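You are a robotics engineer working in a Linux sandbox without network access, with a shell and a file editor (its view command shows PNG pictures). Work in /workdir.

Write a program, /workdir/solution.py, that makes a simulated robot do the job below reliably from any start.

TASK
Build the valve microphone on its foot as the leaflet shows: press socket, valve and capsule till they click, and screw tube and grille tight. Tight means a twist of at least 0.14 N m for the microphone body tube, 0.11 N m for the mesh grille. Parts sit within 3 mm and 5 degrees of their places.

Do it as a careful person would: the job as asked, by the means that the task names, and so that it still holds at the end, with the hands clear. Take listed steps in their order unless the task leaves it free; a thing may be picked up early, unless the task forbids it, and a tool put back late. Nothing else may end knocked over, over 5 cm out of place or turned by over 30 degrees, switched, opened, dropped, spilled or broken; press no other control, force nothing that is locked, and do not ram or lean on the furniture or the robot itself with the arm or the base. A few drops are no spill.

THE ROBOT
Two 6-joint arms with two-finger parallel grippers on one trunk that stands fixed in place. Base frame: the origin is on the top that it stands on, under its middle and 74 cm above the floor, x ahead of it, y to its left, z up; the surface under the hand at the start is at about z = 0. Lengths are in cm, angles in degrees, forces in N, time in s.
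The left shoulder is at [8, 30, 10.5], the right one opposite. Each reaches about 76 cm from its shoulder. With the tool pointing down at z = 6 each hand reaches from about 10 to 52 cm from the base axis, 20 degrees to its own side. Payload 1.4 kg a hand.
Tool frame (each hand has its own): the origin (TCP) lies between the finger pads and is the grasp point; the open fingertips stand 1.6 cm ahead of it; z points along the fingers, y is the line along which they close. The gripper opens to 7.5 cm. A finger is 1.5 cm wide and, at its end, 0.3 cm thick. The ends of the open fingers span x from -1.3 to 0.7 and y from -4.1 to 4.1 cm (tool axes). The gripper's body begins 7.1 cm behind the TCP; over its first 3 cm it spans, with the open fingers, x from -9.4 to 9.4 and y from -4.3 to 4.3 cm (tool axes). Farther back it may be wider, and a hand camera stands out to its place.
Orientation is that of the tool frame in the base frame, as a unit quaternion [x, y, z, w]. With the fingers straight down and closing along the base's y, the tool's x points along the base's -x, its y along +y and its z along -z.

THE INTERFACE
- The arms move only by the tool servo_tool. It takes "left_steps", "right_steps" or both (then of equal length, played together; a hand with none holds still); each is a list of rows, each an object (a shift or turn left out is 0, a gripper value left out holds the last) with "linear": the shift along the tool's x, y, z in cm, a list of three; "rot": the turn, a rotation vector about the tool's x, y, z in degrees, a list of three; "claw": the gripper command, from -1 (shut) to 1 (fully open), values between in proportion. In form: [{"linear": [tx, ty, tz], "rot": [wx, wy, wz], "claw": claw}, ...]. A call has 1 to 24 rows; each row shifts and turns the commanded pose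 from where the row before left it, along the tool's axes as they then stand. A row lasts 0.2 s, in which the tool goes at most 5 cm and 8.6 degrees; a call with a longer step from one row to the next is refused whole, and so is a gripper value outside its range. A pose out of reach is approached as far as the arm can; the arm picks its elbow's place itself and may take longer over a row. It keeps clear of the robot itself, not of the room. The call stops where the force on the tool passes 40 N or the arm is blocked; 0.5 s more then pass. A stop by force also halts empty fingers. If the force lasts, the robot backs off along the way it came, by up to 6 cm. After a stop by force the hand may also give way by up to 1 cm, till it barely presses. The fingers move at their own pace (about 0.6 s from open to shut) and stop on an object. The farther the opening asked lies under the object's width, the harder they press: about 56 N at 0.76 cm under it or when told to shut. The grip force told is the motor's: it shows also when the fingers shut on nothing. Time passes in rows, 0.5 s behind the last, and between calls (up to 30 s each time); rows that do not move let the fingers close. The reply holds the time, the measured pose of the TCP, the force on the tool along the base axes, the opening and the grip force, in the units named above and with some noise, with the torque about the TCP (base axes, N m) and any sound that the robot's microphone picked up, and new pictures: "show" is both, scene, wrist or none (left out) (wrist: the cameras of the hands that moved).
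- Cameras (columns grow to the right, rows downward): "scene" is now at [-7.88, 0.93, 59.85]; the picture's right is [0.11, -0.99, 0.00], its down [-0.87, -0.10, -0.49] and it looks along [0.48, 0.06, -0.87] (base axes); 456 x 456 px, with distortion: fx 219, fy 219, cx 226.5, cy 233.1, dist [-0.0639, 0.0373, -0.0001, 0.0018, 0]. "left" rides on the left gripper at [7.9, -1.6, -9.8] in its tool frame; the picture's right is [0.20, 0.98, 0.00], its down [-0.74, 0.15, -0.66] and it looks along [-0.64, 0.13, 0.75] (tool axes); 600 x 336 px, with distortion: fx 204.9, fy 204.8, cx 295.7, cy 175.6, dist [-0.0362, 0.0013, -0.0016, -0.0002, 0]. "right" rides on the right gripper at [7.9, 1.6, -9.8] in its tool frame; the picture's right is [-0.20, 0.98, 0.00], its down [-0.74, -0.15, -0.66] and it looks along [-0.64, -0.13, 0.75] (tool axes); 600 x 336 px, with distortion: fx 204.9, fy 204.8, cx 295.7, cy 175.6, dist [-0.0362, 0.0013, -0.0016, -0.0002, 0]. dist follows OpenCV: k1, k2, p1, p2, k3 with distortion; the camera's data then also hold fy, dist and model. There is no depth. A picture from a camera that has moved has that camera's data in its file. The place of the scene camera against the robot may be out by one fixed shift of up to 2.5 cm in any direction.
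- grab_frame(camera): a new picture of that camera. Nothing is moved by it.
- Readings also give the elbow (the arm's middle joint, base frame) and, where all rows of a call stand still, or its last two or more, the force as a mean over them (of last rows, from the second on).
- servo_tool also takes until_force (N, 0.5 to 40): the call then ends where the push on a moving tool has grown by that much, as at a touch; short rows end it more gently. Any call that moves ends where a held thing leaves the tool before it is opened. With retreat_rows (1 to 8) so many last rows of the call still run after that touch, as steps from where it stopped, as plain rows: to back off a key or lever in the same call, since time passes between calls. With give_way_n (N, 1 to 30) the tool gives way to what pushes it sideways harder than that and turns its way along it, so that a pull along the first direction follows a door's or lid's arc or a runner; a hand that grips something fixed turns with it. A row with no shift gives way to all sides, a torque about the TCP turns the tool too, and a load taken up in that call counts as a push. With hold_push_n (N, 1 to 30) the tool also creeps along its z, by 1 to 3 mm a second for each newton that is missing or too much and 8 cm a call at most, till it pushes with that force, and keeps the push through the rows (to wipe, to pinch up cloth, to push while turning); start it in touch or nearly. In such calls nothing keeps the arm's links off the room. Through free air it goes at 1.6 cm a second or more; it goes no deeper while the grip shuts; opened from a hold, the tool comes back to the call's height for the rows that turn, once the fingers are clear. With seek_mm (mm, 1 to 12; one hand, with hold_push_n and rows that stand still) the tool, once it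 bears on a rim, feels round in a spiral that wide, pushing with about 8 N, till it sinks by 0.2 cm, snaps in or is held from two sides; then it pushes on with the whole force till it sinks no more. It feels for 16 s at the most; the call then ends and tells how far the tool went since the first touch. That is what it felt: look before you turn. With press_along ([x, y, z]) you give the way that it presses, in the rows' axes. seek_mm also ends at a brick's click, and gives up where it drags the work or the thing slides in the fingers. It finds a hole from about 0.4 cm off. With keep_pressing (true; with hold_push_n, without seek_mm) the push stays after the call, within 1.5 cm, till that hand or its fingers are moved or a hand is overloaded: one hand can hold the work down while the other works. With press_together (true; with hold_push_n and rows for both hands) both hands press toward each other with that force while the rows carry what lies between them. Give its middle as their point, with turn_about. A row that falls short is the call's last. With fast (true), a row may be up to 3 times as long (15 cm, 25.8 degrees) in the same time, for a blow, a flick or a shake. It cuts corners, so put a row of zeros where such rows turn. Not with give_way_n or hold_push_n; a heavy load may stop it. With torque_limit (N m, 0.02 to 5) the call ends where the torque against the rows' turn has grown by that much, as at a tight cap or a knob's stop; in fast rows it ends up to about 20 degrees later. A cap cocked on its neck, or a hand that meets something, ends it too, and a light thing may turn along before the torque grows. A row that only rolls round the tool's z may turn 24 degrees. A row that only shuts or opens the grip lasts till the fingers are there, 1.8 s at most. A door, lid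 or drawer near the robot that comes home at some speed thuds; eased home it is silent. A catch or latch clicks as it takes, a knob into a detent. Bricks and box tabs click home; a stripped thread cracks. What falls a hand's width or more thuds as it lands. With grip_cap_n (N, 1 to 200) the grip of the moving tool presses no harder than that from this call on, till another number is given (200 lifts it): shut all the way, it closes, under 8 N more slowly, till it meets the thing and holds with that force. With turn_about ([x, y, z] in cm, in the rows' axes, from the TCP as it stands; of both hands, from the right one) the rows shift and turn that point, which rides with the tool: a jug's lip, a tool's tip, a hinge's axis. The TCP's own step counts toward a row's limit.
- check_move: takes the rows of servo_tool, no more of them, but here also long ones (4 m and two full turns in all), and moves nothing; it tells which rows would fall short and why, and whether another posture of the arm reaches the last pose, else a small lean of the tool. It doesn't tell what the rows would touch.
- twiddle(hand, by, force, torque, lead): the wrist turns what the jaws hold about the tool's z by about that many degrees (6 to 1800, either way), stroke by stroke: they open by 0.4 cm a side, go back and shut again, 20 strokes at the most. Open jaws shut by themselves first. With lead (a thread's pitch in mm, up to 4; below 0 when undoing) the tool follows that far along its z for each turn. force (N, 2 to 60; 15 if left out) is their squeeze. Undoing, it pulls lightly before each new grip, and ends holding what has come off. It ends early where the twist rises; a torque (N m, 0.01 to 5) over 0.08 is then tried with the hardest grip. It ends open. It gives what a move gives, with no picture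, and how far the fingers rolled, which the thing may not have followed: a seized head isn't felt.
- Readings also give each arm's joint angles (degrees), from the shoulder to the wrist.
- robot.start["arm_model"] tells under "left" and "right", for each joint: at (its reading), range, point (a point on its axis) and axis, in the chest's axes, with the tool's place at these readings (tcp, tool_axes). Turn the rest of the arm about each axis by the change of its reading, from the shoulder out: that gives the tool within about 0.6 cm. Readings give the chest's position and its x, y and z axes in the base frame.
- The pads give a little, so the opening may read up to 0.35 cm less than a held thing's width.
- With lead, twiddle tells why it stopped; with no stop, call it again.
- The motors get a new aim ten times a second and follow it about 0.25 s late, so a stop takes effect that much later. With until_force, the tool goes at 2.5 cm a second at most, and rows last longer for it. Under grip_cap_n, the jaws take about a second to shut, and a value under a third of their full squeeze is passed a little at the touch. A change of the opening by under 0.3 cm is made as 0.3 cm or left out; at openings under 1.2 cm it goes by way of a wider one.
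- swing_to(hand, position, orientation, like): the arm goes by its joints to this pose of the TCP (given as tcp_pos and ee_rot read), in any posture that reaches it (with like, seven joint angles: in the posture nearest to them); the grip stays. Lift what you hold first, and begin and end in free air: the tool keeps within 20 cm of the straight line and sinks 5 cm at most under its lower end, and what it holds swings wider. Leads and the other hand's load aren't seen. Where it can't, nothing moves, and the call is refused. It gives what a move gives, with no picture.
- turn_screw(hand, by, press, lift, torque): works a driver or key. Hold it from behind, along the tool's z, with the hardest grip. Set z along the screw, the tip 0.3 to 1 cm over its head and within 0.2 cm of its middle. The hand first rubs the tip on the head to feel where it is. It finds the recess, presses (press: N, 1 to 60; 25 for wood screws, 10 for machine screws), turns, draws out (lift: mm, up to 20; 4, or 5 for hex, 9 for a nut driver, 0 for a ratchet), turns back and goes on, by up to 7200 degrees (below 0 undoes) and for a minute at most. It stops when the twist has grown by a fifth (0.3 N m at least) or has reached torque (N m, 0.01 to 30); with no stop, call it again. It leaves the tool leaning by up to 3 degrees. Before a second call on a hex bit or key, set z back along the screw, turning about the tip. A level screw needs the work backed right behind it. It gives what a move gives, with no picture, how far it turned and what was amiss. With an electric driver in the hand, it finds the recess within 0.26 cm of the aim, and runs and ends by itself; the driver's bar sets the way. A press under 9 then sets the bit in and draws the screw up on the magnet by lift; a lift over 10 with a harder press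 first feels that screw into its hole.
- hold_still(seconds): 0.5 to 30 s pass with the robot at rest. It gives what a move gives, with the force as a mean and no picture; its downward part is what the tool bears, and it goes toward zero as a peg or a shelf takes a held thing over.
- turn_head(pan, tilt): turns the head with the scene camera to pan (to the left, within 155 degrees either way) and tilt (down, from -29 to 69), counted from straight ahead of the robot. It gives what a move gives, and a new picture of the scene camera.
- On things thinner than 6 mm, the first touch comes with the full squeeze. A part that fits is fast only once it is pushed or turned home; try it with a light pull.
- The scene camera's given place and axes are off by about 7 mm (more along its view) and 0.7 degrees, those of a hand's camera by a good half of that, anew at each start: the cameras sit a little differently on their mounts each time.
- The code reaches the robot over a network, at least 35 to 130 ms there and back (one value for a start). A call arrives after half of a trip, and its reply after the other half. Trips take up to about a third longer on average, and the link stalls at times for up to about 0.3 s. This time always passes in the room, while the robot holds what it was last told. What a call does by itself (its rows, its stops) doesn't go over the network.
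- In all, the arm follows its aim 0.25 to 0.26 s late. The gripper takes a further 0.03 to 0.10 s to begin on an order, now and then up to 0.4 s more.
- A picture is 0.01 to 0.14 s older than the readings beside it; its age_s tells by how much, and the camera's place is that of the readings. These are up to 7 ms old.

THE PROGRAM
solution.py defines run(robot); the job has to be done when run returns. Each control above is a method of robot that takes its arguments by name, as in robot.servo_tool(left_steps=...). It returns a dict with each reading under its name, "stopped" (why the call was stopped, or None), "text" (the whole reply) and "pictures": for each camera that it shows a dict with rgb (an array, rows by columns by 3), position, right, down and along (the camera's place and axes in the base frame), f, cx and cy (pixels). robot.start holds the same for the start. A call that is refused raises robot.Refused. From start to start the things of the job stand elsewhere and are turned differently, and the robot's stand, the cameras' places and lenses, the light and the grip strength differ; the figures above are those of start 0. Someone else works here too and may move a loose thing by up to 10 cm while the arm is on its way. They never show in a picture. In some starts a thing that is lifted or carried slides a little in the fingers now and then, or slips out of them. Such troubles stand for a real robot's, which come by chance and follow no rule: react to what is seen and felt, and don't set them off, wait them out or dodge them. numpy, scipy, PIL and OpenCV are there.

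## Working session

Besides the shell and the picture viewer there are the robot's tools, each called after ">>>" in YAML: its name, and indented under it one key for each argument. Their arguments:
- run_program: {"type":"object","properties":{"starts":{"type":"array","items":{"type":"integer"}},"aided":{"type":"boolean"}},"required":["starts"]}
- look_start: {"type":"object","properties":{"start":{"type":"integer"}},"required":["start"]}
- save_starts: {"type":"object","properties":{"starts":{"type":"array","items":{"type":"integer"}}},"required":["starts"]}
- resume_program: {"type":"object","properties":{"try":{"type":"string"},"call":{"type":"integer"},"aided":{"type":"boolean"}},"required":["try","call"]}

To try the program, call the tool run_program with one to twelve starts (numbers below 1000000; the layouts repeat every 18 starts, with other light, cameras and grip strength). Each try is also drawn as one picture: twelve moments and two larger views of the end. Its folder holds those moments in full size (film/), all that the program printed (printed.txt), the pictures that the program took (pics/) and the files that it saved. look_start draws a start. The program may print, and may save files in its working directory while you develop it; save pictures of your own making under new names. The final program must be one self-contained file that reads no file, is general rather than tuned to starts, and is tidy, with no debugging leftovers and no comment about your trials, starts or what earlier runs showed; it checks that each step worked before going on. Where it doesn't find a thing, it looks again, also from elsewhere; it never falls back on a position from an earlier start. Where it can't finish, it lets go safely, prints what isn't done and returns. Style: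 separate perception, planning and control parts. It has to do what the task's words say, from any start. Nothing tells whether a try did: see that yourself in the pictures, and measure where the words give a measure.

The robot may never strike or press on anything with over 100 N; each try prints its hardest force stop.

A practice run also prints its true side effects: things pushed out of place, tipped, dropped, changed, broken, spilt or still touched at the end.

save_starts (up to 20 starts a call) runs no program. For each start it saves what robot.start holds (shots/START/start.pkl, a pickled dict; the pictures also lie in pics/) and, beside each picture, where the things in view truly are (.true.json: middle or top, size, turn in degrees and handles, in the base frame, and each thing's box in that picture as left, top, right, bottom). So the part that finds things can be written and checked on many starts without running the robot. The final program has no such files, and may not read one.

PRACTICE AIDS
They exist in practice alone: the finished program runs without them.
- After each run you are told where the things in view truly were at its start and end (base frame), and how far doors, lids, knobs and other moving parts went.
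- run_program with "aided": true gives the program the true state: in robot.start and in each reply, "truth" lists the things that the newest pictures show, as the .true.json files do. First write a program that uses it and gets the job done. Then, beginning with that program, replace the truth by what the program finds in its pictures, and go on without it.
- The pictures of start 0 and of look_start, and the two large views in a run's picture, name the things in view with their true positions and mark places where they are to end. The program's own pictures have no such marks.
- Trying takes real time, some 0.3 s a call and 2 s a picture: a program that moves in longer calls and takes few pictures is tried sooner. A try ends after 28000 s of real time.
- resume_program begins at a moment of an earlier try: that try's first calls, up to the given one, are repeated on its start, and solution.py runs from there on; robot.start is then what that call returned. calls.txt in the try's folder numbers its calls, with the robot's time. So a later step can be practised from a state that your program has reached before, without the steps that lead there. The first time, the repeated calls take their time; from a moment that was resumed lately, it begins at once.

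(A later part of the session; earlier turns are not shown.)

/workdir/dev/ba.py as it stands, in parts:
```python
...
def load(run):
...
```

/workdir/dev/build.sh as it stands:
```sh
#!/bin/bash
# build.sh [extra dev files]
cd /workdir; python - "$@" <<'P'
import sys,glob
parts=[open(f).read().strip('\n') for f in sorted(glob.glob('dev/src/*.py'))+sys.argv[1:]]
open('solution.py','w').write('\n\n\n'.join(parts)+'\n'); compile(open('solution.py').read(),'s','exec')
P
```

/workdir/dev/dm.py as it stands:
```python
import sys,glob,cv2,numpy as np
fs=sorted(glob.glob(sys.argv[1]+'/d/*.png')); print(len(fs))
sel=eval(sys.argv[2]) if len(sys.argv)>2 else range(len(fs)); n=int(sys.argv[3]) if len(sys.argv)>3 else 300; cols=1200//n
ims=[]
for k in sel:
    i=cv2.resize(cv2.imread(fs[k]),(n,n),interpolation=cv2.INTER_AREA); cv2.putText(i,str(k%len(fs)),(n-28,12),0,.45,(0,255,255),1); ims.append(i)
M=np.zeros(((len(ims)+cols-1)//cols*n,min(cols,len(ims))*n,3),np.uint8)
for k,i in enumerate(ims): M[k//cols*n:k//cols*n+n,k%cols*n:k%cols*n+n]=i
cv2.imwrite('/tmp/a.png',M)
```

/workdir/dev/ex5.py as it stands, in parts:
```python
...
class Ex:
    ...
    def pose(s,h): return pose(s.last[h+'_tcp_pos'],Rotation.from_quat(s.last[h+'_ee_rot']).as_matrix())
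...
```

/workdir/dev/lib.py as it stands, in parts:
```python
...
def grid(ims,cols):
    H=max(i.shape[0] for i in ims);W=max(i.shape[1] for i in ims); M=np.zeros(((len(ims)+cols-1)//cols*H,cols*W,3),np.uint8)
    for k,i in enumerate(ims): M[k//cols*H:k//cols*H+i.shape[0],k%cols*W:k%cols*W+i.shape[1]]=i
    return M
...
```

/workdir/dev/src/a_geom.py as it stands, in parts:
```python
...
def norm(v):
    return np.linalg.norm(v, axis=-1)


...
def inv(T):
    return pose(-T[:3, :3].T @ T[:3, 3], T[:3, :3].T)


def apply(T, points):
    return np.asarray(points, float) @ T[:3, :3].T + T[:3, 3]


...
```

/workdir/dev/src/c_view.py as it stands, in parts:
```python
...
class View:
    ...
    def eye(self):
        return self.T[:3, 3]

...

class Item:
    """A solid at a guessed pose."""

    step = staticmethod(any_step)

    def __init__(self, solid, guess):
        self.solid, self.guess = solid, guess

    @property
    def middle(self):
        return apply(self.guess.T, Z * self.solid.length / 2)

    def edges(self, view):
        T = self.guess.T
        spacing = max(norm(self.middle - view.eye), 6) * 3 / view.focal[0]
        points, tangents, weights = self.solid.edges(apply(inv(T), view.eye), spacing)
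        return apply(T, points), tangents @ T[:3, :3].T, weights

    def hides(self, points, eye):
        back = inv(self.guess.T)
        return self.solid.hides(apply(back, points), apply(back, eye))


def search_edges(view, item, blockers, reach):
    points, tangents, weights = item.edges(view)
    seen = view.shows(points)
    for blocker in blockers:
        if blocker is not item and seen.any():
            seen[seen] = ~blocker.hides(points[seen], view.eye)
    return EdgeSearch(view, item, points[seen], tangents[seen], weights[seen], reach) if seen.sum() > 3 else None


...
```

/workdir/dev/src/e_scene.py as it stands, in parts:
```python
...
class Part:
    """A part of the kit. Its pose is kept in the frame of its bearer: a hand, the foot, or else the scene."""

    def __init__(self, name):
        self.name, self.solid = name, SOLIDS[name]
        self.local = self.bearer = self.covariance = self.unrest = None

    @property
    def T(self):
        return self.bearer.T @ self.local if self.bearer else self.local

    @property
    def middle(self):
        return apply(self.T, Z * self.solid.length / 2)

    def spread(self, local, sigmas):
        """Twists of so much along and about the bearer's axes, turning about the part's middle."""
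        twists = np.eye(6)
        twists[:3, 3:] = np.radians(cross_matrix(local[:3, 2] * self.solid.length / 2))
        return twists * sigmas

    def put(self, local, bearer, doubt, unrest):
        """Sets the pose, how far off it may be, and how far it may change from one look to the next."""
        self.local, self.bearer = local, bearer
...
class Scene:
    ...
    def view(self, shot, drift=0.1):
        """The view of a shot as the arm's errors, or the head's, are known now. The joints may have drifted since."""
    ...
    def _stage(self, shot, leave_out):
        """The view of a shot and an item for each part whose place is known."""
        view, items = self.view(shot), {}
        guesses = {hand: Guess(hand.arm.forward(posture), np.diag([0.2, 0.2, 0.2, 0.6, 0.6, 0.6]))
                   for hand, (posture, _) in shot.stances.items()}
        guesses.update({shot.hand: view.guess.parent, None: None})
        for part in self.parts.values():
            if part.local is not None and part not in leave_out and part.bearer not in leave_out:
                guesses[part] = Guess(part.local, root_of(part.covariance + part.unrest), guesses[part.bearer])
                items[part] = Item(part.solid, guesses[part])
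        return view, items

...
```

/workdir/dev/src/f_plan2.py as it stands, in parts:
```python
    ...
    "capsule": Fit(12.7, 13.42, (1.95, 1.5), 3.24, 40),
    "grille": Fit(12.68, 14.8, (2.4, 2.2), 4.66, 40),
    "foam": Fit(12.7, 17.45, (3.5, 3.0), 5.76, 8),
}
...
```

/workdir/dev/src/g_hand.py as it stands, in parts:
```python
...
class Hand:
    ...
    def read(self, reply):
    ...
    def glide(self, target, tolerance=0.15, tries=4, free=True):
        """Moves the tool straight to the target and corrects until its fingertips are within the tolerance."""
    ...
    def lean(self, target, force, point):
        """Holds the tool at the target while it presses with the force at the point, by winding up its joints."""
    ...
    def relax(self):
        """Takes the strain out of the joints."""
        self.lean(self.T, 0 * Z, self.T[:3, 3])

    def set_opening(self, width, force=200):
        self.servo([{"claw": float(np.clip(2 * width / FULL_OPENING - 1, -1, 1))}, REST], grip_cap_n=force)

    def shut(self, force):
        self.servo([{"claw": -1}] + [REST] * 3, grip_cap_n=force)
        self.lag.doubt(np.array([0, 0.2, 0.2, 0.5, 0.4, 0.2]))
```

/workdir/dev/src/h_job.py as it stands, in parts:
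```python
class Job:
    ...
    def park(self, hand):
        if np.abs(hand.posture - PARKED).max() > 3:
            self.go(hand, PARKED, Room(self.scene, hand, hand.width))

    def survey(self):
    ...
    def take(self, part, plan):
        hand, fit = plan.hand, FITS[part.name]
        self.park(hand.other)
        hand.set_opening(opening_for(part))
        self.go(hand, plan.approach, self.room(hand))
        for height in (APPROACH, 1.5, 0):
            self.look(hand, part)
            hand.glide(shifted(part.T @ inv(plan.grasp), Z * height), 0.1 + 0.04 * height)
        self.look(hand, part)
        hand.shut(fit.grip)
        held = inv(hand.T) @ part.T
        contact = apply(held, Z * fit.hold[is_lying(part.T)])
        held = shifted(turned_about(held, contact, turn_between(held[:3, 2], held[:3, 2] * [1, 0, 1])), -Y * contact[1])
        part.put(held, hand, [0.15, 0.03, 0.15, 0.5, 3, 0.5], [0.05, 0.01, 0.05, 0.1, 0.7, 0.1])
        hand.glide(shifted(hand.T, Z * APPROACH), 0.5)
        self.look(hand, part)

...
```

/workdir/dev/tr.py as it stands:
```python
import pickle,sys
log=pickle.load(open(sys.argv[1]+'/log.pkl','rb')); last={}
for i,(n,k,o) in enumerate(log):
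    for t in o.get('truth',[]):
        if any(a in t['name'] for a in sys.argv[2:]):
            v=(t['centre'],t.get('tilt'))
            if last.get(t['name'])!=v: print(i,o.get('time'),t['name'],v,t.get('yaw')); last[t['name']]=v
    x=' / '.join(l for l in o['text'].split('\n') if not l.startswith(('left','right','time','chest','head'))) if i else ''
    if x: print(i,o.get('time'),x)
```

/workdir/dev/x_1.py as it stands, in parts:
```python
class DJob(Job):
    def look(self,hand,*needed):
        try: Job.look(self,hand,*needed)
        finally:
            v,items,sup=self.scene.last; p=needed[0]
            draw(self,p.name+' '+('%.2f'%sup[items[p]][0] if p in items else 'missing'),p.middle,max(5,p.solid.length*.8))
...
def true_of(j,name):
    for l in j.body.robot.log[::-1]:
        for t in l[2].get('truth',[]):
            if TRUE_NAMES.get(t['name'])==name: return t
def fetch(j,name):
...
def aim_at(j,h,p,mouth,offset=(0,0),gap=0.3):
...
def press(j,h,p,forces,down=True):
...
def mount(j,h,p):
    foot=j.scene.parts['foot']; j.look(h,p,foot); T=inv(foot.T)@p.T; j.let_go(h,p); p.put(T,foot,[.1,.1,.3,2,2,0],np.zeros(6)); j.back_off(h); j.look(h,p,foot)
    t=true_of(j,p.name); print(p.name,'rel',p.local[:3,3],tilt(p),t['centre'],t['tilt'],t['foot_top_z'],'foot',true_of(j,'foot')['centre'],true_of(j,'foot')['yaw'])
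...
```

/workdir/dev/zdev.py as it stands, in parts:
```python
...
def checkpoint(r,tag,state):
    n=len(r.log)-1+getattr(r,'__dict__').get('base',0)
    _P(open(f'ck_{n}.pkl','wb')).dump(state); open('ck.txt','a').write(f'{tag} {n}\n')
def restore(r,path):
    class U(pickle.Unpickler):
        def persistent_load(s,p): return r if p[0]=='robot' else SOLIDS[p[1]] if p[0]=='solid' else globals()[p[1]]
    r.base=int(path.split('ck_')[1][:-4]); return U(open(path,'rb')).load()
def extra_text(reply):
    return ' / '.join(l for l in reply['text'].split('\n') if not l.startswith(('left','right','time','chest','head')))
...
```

```bash
cd /workdir
cat runs/020_start5/ck.txt; N=$(awk '{print $2}' runs/020_start5/ck.txt)
sed -i 's/Fit(12.68, 14.8,/Fit(12.73, 14.95,/' dev/src/f_plan2.py
cat > dev/x_2.py <<E
def dev_main(r):
    j=restore(r,'/workdir/runs/020_start5/ck_$N.pkl'); foot=j.scene.parts['foot']
    h=j.hands[0]; h.set_opening(7.5); j.park(h)
    for name in ('foam',): j.scene.parts[name].covariance+=np.diag([.3,.3,.3,8,8,8])**2
    h,p=fetch(j,'foam')
    aim_at(j,h,p,17.45); press(j,h,p,[2,4,6]); 
    mount(j,h,p); checkpoint(r,'foam',j)
E
dev/build.sh dev/zdev.py dev/seed.py dev/x_1.py dev/x_2.py
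```

```text
turned 759
```

>>> resume_program:
  try: "020_start5"
  call: 759
  aided: true

```text
start 5: the program ran to its end; ended at 1243 s after 21 calls; force stops 0; side effects: vm foam is still touched; picture: runs/021_start5/film.png
truly, at the start (base frame, cm): microphone foot middle [31.6, 10.2, 3.2], turned -14.0 degrees; output transformer middle [38.0, 28.3, 2.5], turned -95.0 degrees; foam pop shield middle [17.1, 17.3, 3.5], turned -40.0 degrees; valve socket middle [31.9, 29.4, 2.0], turned 47.0 degrees; glass valve middle [41.5, -2.0, 2.2], turned 64.0 degrees; microphone body tube middle [36.3, -5.1, 6.3], turned -90.0 degrees; microphone capsule middle [16.7, -2.9, 1.4], turned 70.0 degrees; mesh grille middle [37.7, -21.5, 3.5], turned 162.0 degrees; microphone leaflet middle [53.9, 7.9, 13.3], turned -90.0 degrees; microphone kit board middle [30.8, 7.9, 0.8], turned -90.0 degrees; yellow kids t-shirt middle [31.2, 52.7, 2.7], its own corners (two of the hem, then the upper outer ends) [[24.3, 54.2, 0.1], [37.8, 63.7, 0.7], [38.8, 50.0, 0.2], [31.0, 51.4, 0.1]], the middle of its top edge [37.4, 49.9, 0.6], 20% lying open; stickers stock case middle [73.5, -20.0, 4.0], turned 0.0 degrees
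truly, at the end (base frame, cm): microphone foot middle [31.6, 10.2, 3.2], turned -20.0 degrees; output transformer middle [38.0, 28.3, 2.5], turned -95.0 degrees; foam pop shield middle [17.0, 17.3, 7.9], turned -40.0 degrees; valve socket middle [31.9, 29.4, 2.0], turned 47.0 degrees; glass valve middle [41.6, -1.9, 2.1], turned 64.0 degrees; microphone body tube middle [31.6, 10.2, 9.5], turned -101.0 degrees; mesh grille middle [31.6, 10.2, 16.2], turned -112.0 degrees; microphone kit board middle [30.8, 7.9, 0.8], turned -90.0 degrees; yellow kids t-shirt middle [31.2, 52.7, 2.7], its own corners (two of the hem, then the upper outer ends) [[24.3, 54.2, 0.1], [37.8, 63.7, 0.7], [38.8, 50.0, 0.2], [31.0, 51.4, 0.1]], the middle of its top edge [37.4, 49.9, 0.6], 20% lying open; microphone leaflet middle [53.9, 7.9, 13.3], turned -90.0 degrees
EXC Trouble('the foam is not where it was') [('take', 1411), ('look', 1511), ('look', 1390)]
```

```bash
cd /workdir/dev; python dm.py ../runs/021_start5 'range(len(fs))' 240; python tr.py ../runs/021_start5 foam | tail -12; python - <<'E'
import pickle
log=pickle.load(open('/workdir/runs/021_start5/log.pkl','rb'))
for n,k,o in log[-8:]: print(o['time'],o['left_width'],o['left_finger_force'],o['right_width'],o['right_finger_force'])
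E
```

```text
5
0 1201.3 foam pop shield ([17.0, 17.3, 3.5], 17) -40.0
18 1238.8 foam pop shield ([17.0, 17.3, 3.5], 18) -40.0
19 1241.2 foam pop shield ([17.0, 17.3, 7.0], 17) -39.0
20 1242.3 foam pop shield ([17.0, 17.3, 7.9], 17) -40.0
1232.6 7.49 0.0 7.49 0.0
1233.4 7.49 0.1 7.49 0.0
1234.9 7.49 0.0 7.49 0.0
1235.7 7.49 0.0 7.49 0.0
1238.8 7.49 0.1 4.8 4.8
1241.2 7.49 0.1 4.38 5.3
1242.3 7.49 0.2 4.38 5.8
1243.1 7.49 0.0 4.38 5.7
```

View /tmp/a.png

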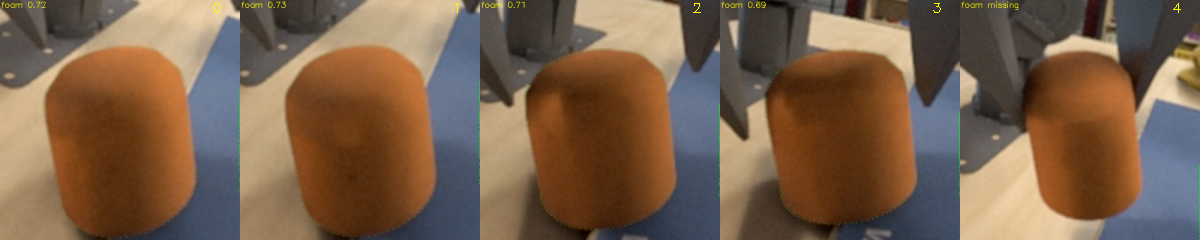

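```bash
cd /workdir
python - <<'E'
f='/workdir/dev/src/c_view.py'; s=open(f).read()
a=s.index('class Item:'); b=s.index('def search_edges')
s=s[:a]+'''class Item:
    """A solid at a guessed pose, perhaps squashed."""

    step = staticmethod(any_step)

    def __init__(self, solid, guess, squash=np.eye(4)):
        self.solid, self.guess, self.squash = solid, guess, squash

    @property
    def T(self):
        return self.guess.T @ self.squash

    @property
    def middle(self):
        return apply(self.T, Z * self.solid.length / 2)

    def edges(self, view):
        T = self.T
        spacing = max(norm(self.middle - view.eye), 6) * 3 / view.focal[0]
        points, tangents, weights = self.solid.edges(apply(np.linalg.inv(T), view.eye), spacing)
        return apply(T, points), tangents @ T[:3, :3].T, weights

    def hides(self, points, eye):
        back = np.linalg.inv(self.T)
        return self.solid.hides(apply(back, points), apply(back, eye))


'''+s[b:]
open(f,'w').write(s)
f='/workdir/dev/src/e_scene.py'; s=open(f).read()
s=s.replace('''    def spread(self, local, sigmas):''','''    @property
    def squash(self):
        """How the fingers that hold the foam narrow it, in its own axes."""
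        squash = np.eye(4)
        if self.name == "foam" and hasattr(self.bearer, "width"):
            squash[:3, :3] -= np.outer(self.local[1, :3], self.local[1, :3]) * max(1 - self.bearer.width / 2 / self.solid.radius, 0)
        return squash

    def spread(self, local, sigmas):''').replace('Item(part.solid, guesses[part])','Item(part.solid, guesses[part], part.squash)')
open(f,'w').write(s)
f='/workdir/dev/src/h_job.py'; s=open(f).read()
s=s.replace("        hand.shut(fit.grip)\n","        hand.set_opening(5.35) if part.name == 'foam' else hand.shut(fit.grip)\n")
open(f,'w').write(s)
E
dev/build.sh dev/zdev.py dev/seed.py dev/x_1.py dev/x_2.py
```

```text
(no output)
```

>>> resume_program:
  try: "020_start5"
  call: 759
  aided: true

```text
start 5: the program ran to its end; ended at 1277 s after 46 calls; force stops 0; side effects: none; picture: runs/022_start5/film.png
truly, at the start (base frame, cm): microphone foot middle [31.6, 10.2, 3.2], turned -14.0 degrees; output transformer middle [38.0, 28.3, 2.5], turned -95.0 degrees; foam pop shield middle [17.1, 17.3, 3.5], turned -40.0 degrees; valve socket middle [31.9, 29.4, 2.0], turned 47.0 degrees; glass valve middle [41.5, -2.0, 2.2], turned 64.0 degrees; microphone body tube middle [36.3, -5.1, 6.3], turned -90.0 degrees; microphone capsule middle [16.7, -2.9, 1.4], turned 70.0 degrees; mesh grille middle [37.7, -21.5, 3.5], turned 162.0 degrees; microphone leaflet middle [53.9, 7.9, 13.3], turned -90.0 degrees; microphone kit board middle [30.8, 7.9, 0.8], turned -90.0 degrees; yellow kids t-shirt middle [31.2, 52.7, 2.7], its own corners (two of the hem, then the upper outer ends) [[24.3, 54.2, 0.1], [37.8, 63.7, 0.7], [38.8, 50.0, 0.2], [31.0, 51.4, 0.1]], the middle of its top edge [37.4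, 49.9, 0.6], 20% lying open; stickers stock case middle [73.5, -20.0, 4.0], turned 0.0 degrees
truly, at the end (base frame, cm): microphone foot middle [31.6, 10.2, 3.2], turned -20.0 degrees; output transformer middle [38.0, 28.3, 2.5], turned -95.0 degrees; foam pop shield middle [31.6, 10.2, 17.6], turned -101.0 degrees; valve socket middle [31.9, 29.4, 2.0], turned 47.0 degrees; glass valve middle [41.6, -1.9, 2.1], turned 64.0 degrees; microphone body tube middle [31.6, 10.2, 9.5], turned -101.0 degrees; mesh grille middle [31.6, 10.2, 16.2], turned -112.0 degrees; microphone kit board middle [30.8, 7.9, 0.8], turned -90.0 degrees; yellow kids t-shirt middle [31.2, 52.7, 2.7], its own corners (two of the hem, then the upper outer ends) [[24.3, 54.2, 0.1], [37.8, 63.7, 0.7], [38.8, 50.0, 0.2], [31.0, 51.4, 0.1]], the middle of its top edge [37.4, 49.9, 0.6], 20% lying open; microphone leaflet middle [53.9, 7.9, 13.3], turned -90.0 degrees
foam right width 5.18 held [ 2.21 -0.06  3.67] [-0.64  0.   -0.77] planned [2.25 0.   3.58] [-0.64  0.   -0.77]
  aim: miss [-0.08 -0.25] h 0.79 tilt 0.5 true [ 0.   0.  18.9] est [-0.01  0.1  18.95] calls 3 -> [ 0.   -0.01]
  aim: miss [0.03 0.02] h 0.27 tilt 0.5 true [ 0.  -0.1 18.4] est [-0.04 -0.05 18.43] 
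  dropped [-0.13 -0.12 17.14]
  down 16.89 [ 0.02  0.01 16.54] 
  down 16.64 [ 0.13  0.15 16.54] 
  down 16.39 [ 0.2   0.3  16.44] 
  down 16.14 [ 0.17  0.33 16.39] 
  down 15.89 [ 0.22  0.34 16.36] 
  F 2 [ 0.14  0.22 16.28] 0.5 [-0.6 -3.3 -2.7] 
  F 4 [ 0.01  0.05 15.18] 1.5 [ 0.9 -0.4 -0.6] 
  F 6 [-0.04 -0.06 13.65] 2.5 [3.2 3.  4.6] 
foam rel [-0.    0.07 13.75] 1.8 [31.6, 10.2, 17.6] 0 [14.9, 20.4] foot [31.6, 10.2, 3.2] -20.0
```

```bash
cd /workdir/dev; python dm.py ../runs/022_start5 'range(3,len(fs))' 200; python tr.py ../runs/022_start5 foam | tail -14; cat ../runs/022_start5/ck.txt; ls ../runs/022_start5 ../runs/022_start5/film
```

```text
10
26 1251.9 foam pop shield ([31.4, 10.0, 22.3], 0) -99.0
27 1252.8 foam pop shield ([31.6, 10.2, 22.1], 0) -99.0
29 1255.4 foam pop shield ([31.5, 10.0, 21.5], 1) -99.0
30 1257.0 foam pop shield ([31.6, 10.0, 21.5], 1) -99.0
31 1258.6 foam pop shield ([31.6, 10.1, 21.6], 1) -99.0
33 1260.7 foam pop shield ([31.5, 10.0, 21.0], 2) -99.0
34 1261.7 foam pop shield ([31.6, 10.1, 20.5], 0) -100.0
35 1262.7 foam pop shield ([31.7, 10.3, 20.5], 1) -100.0
36 1263.7 foam pop shield ([31.7, 10.4, 20.4], 4) -101.0
38 1265.8 foam pop shield ([31.7, 10.4, 20.4], 5) -101.0
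39 1267.4 foam pop shield ([31.7, 10.3, 20.4], 4) -101.0
40 1269.0 foam pop shield ([31.6, 10.2, 19.2], 4) -101.0
41 1270.7 foam pop shield ([31.6, 10.2, 17.7], 4) -101.0
44 1274.2 foam pop shield ([31.6, 10.2, 17.6], 0) -101.0
foam 805
../runs/022_start5:
calls.txt
ck.txt
ck_805.pkl
d
film
film.png
log.pkl
pics
printed.txt
solution.py

../runs/022_start5/film:
00_1201s.png
01_1201s.png
02_1201s.png
03_1265s.png
04_1265s.png
05_1265s.png
06_1265s.png
07_1265s.png
08_1265s.png
09_1277s.png
10_1277s.png
11_1277s.png
```

View /tmp/a.png

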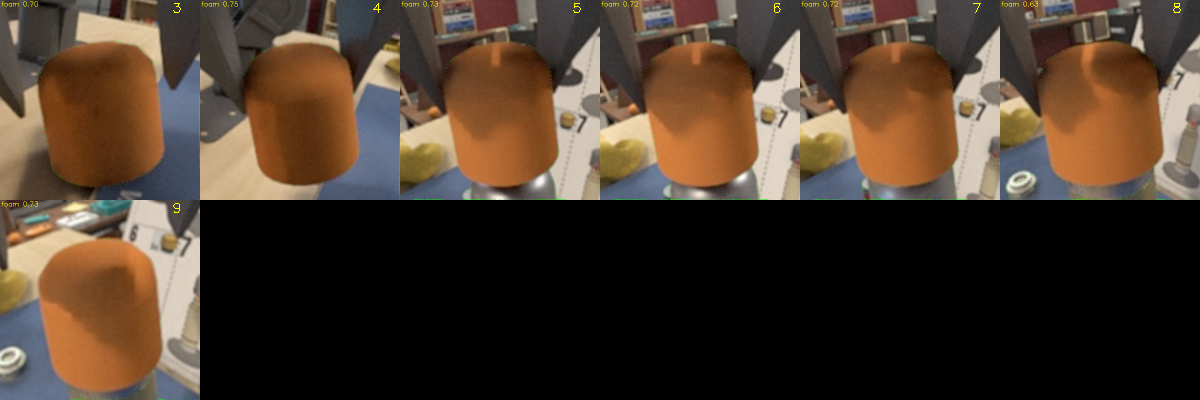

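View /workdir/runs/022_start5/film.png

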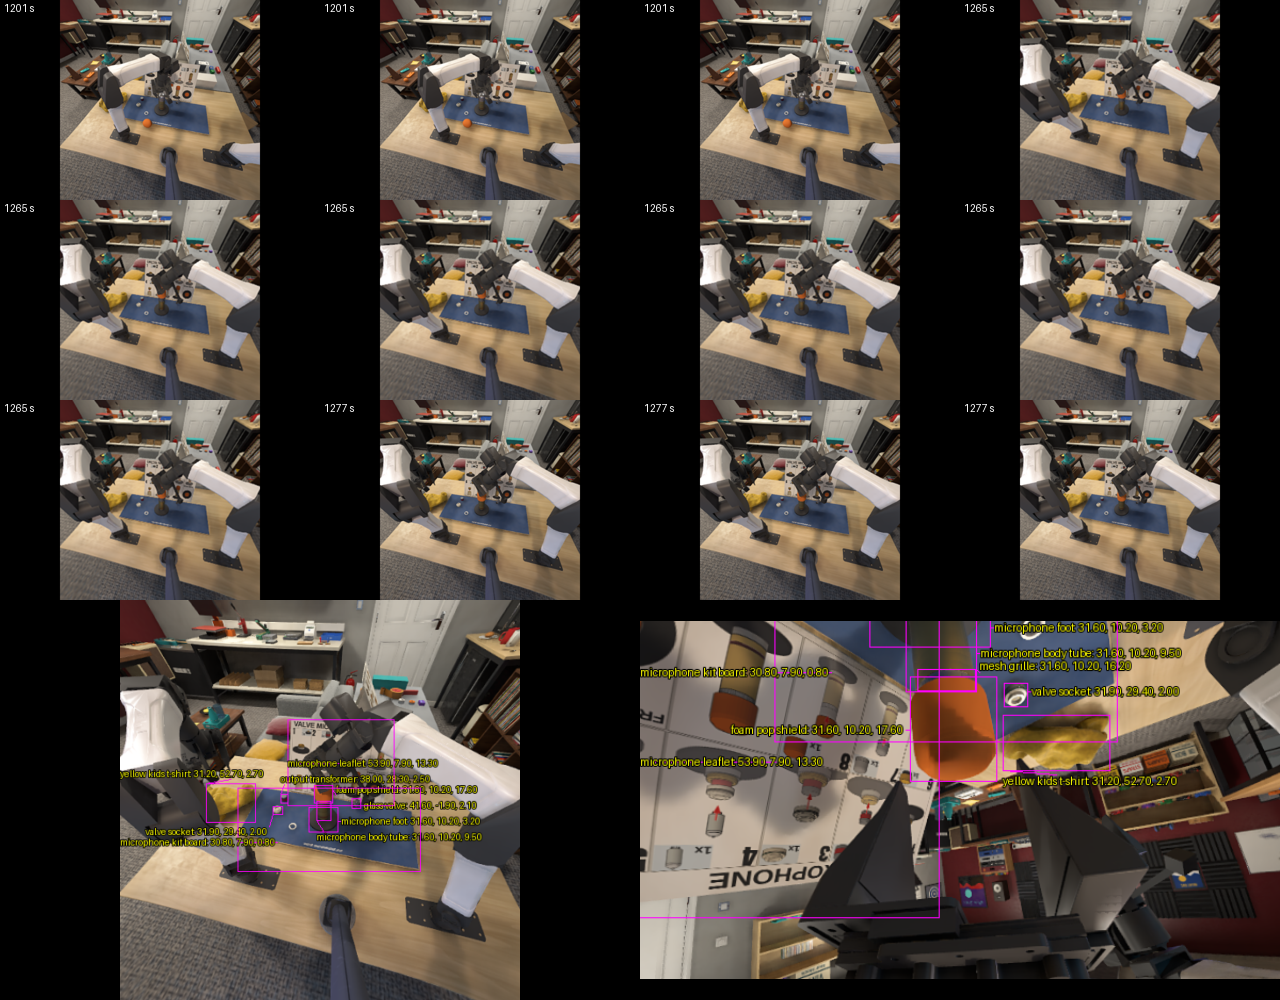

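```bash
cd /workdir; cat > dev/x_2.py <<'E'
def dev_main(r):
    j=restore(r,'/workdir/runs/022_start5/ck_805.pkl'); foot=j.scene.parts['foot']; p=j.scene.parts['foam']
    h=p and j.hands[1]; top=apply(p.T,Z*5.5); T=h.T
    over=lambda z: pose(top+Z*z-T[:3,2]*1.5,T[:3,:3])
    h.glide(over(1.2),0.3); h.shut(30); print(h.T[:3,3]-top)
    for z in (0.6,0.2,-0.2,-0.5): h.glide(over(z),0.1,1,False); print(z,h.T[:3,3]+h.T[:3,2]*1.5-top,true_of(j,'foam')['centre'],h.force)
    for F in (3,6,10):
        h.lean(h.T,-Z*F,top); print(F,h.T[:3,3]+h.T[:3,2]*1.5-top,true_of(j,'foam')['centre'],h.force,extra_text(j.body.reply))
    h.relax(); h.glide(over(1.5),.3); j.look(h,p,foot); print(true_of(j,'foam'))
E
dev/build.sh dev/zdev.py dev/seed.py dev/x_1.py dev/x_2.py
```

```text
(no output)
```

>>> resume_program:
  try: "022_start5"
  call: 805
  aided: true

```text
start 5: the program ran to its end; ended at 1296 s after 12 calls; force stops 0; side effects: none; picture: runs/023_start5/film.png
truly, at the start (base frame, cm): microphone foot middle [31.6, 10.2, 3.2], turned -14.0 degrees; output transformer middle [38.0, 28.3, 2.5], turned -95.0 degrees; foam pop shield middle [17.1, 17.3, 3.5], turned -40.0 degrees; valve socket middle [31.9, 29.4, 2.0], turned 47.0 degrees; glass valve middle [41.5, -2.0, 2.2], turned 64.0 degrees; microphone body tube middle [36.3, -5.1, 6.3], turned -90.0 degrees; microphone capsule middle [16.7, -2.9, 1.4], turned 70.0 degrees; mesh grille middle [37.7, -21.5, 3.5], turned 162.0 degrees; microphone leaflet middle [53.9, 7.9, 13.3], turned -90.0 degrees; microphone kit board middle [30.8, 7.9, 0.8], turned -90.0 degrees; yellow kids t-shirt middle [31.2, 52.7, 2.7], its own corners (two of the hem, then the upper outer ends) [[24.3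, 54.2, 0.1], [37.8, 63.7, 0.7], [38.8, 50.0, 0.2], [31.0, 51.4, 0.1]], the middle of its top edge [37.4, 49.9, 0.6], 20% lying open; stickers stock case middle [73.5, -20.0, 4.0], turned 0.0 degrees
truly, at the end (base frame, cm): microphone foot middle [31.6, 10.2, 3.2], turned -20.0 degrees; output transformer middle [38.0, 28.3, 2.5], turned -95.0 degrees; foam pop shield middle [31.6, 10.2, 17.6], turned -101.0 degrees; valve socket middle [31.9, 29.4, 2.0], turned 47.0 degrees; glass valve middle [41.6, -1.9, 2.1], turned 64.0 degrees; microphone body tube middle [31.6, 10.2, 9.5], turned -101.0 degrees; mesh grille middle [31.6, 10.2, 16.2], turned -112.0 degrees; yellow kids t-shirt middle [31.2, 52.7, 2.7], its own corners (two of the hem, then the upper outer ends) [[24.3, 54.2, 0.1], [37.8, 63.7, 0.7], [38.8, 50.0, 0.2], [31.0, 51.4, 0.1]], the middle of its top edge [37.4, 49.9, 0.6], 20% lying open; microphone kit board middle [30.8, 7.9, 0.8], turned -90.0 degrees; microphone leaflet middle [53.9, 7.9, 13.3], turned -90.0 degrees
[-0.47 -0.88  2.61]
0.6 [0.11 0.   0.66] [31.6, 10.2, 17.6] [3.9 3.7 4.8]
0.2 [0.13 0.08 0.6 ] [31.6, 10.2, 17.6] [3.1 3.9 5.1]
-0.2 [0.1  0.1  0.53] [31.6, 10.2, 17.6] [2.6 2.9 4.3]
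-0.5 [0.08 0.11 0.51] [31.6, 10.2, 17.6] [1.9 1.7 3. ]
3 [0.07 0.09 0.37] [31.6, 10.2, 17.5] [-3.2 -4.6 -1.4] 
6 [0.06 0.06 0.07] [31.6, 10.2, 17.4] [-0.1 -1.4  5.2] 
10 [ 0.01 -0.   -0.28] [31.6, 10.2, 17.3] [-2.  -3.5  8.9] 
{'name': 'foam pop shield', 'centre': [31.6, 10.2, 17.6], 'size': [5.8, 5.8, 5.5], 'yaw': -101.0, 'tilt': 0, 'foot_top_z': [14.9, 20.4]}
```

```bash
cd /workdir
sed -i 's/Fit(12.7, 17.45,/Fit(13.8, 17.45,/' dev/src/f_plan2.py
cd dev; export OMP_NUM_THREADS=1; ls ../runs/010_start*/shots.pkl ../runs/009*/shots.pkl; python - <<'E'
from lib import *
ims=[]
for d,k in (('009_start0',3),('010_start1',4),('010_start4',6),('010_start11',7),('010_start17',5),('010_start9',8)):
    sh=pickle.load(open(f'../runs/{d}/shots.pkl','rb')); print([s[0] for s in sh])
    ims.append(sh[k][1]['rgb'][::-1,::-1,::-1])
cv2.imwrite('/tmp/a.png',grid(ims,2))
E
```

```text
../runs/009_start0/shots.pkl
../runs/010_start1/shots.pkl
../runs/010_start11/shots.pkl
../runs/010_start17/shots.pkl
../runs/010_start3/shots.pkl
../runs/010_start4/shots.pkl
../runs/010_start5/shots.pkl
../runs/010_start9/shots.pkl
['scene', 'right', 'left', 'left', 'left', 'left', 'right', 'right', 'right', 'scene']
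['scene', 'right', 'left', 'left', 'left', 'left', 'right', 'right', 'right', 'scene']
['scene', 'right', 'left', 'left', 'left', 'left', 'right', 'right', 'right', 'scene']
['scene', 'right', 'left', 'left', 'left', 'left', 'right', 'right', 'right', 'scene']
['scene', 'right', 'left', 'left', 'left', 'left', 'right', 'right', 'right', 'scene']
['scene', 'right', 'left', 'left', 'left', 'left', 'right', 'right', 'right', 'scene']
```

View /tmp/a.png

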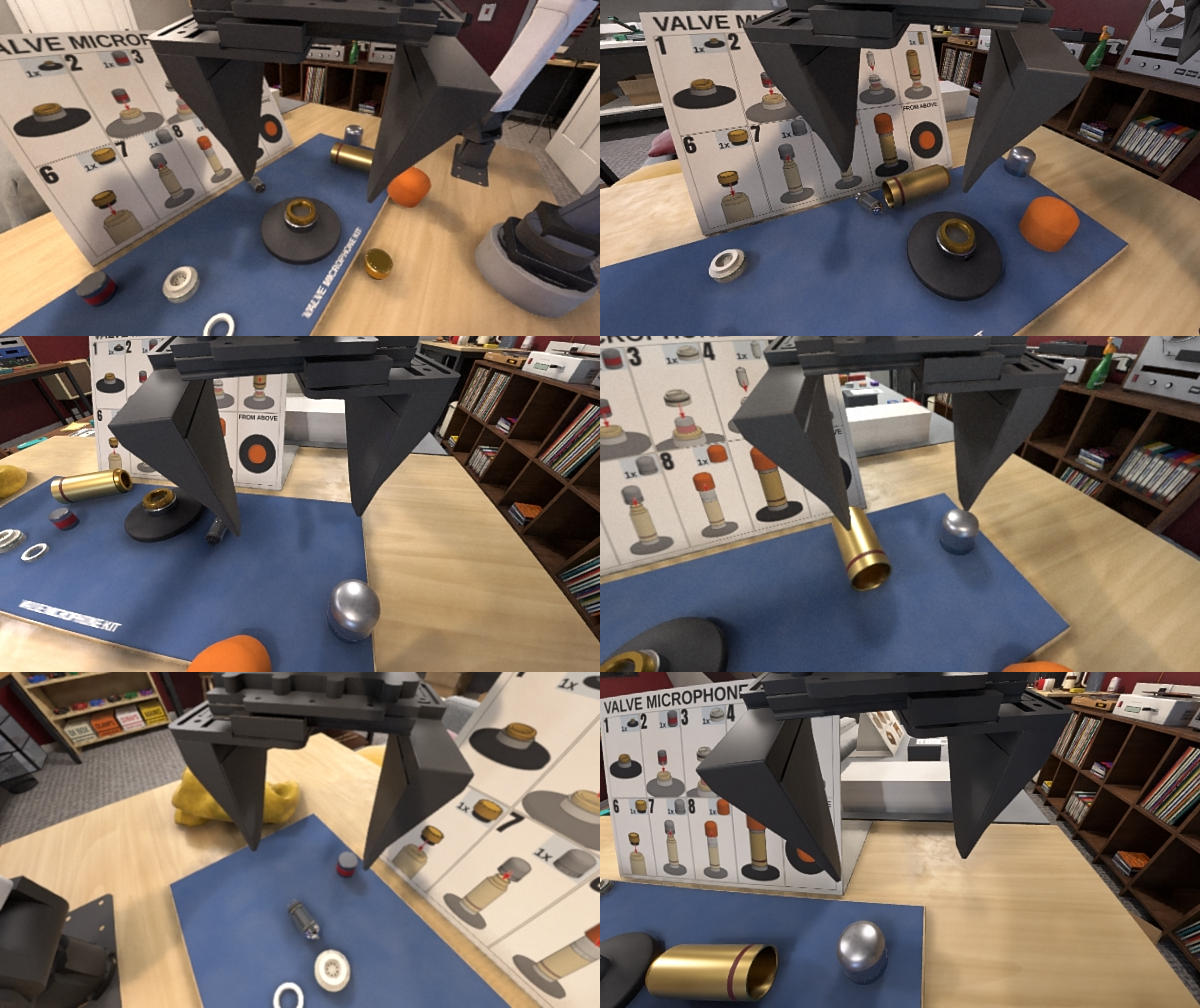

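```bash
cd /workdir; cat > dev/x_survey.py <<'E'
def dev_main(r):
    j=Job(r); shots=j.survey()
    pickle.dump([(s.hand.name if s.hand else 'scene',s.picture,{h.name:v for h,v in s.stances.items()}) for s in shots],open('shots.pkl','wb'))
E
dev/build.sh dev/zdev.py dev/x_survey.py; df -h /workdir | tail -1; rm -f dev/ba2.pkl dev/ba3.pkl
```

```text
/dev/vda        252G  2.5G   79G   4% /
```

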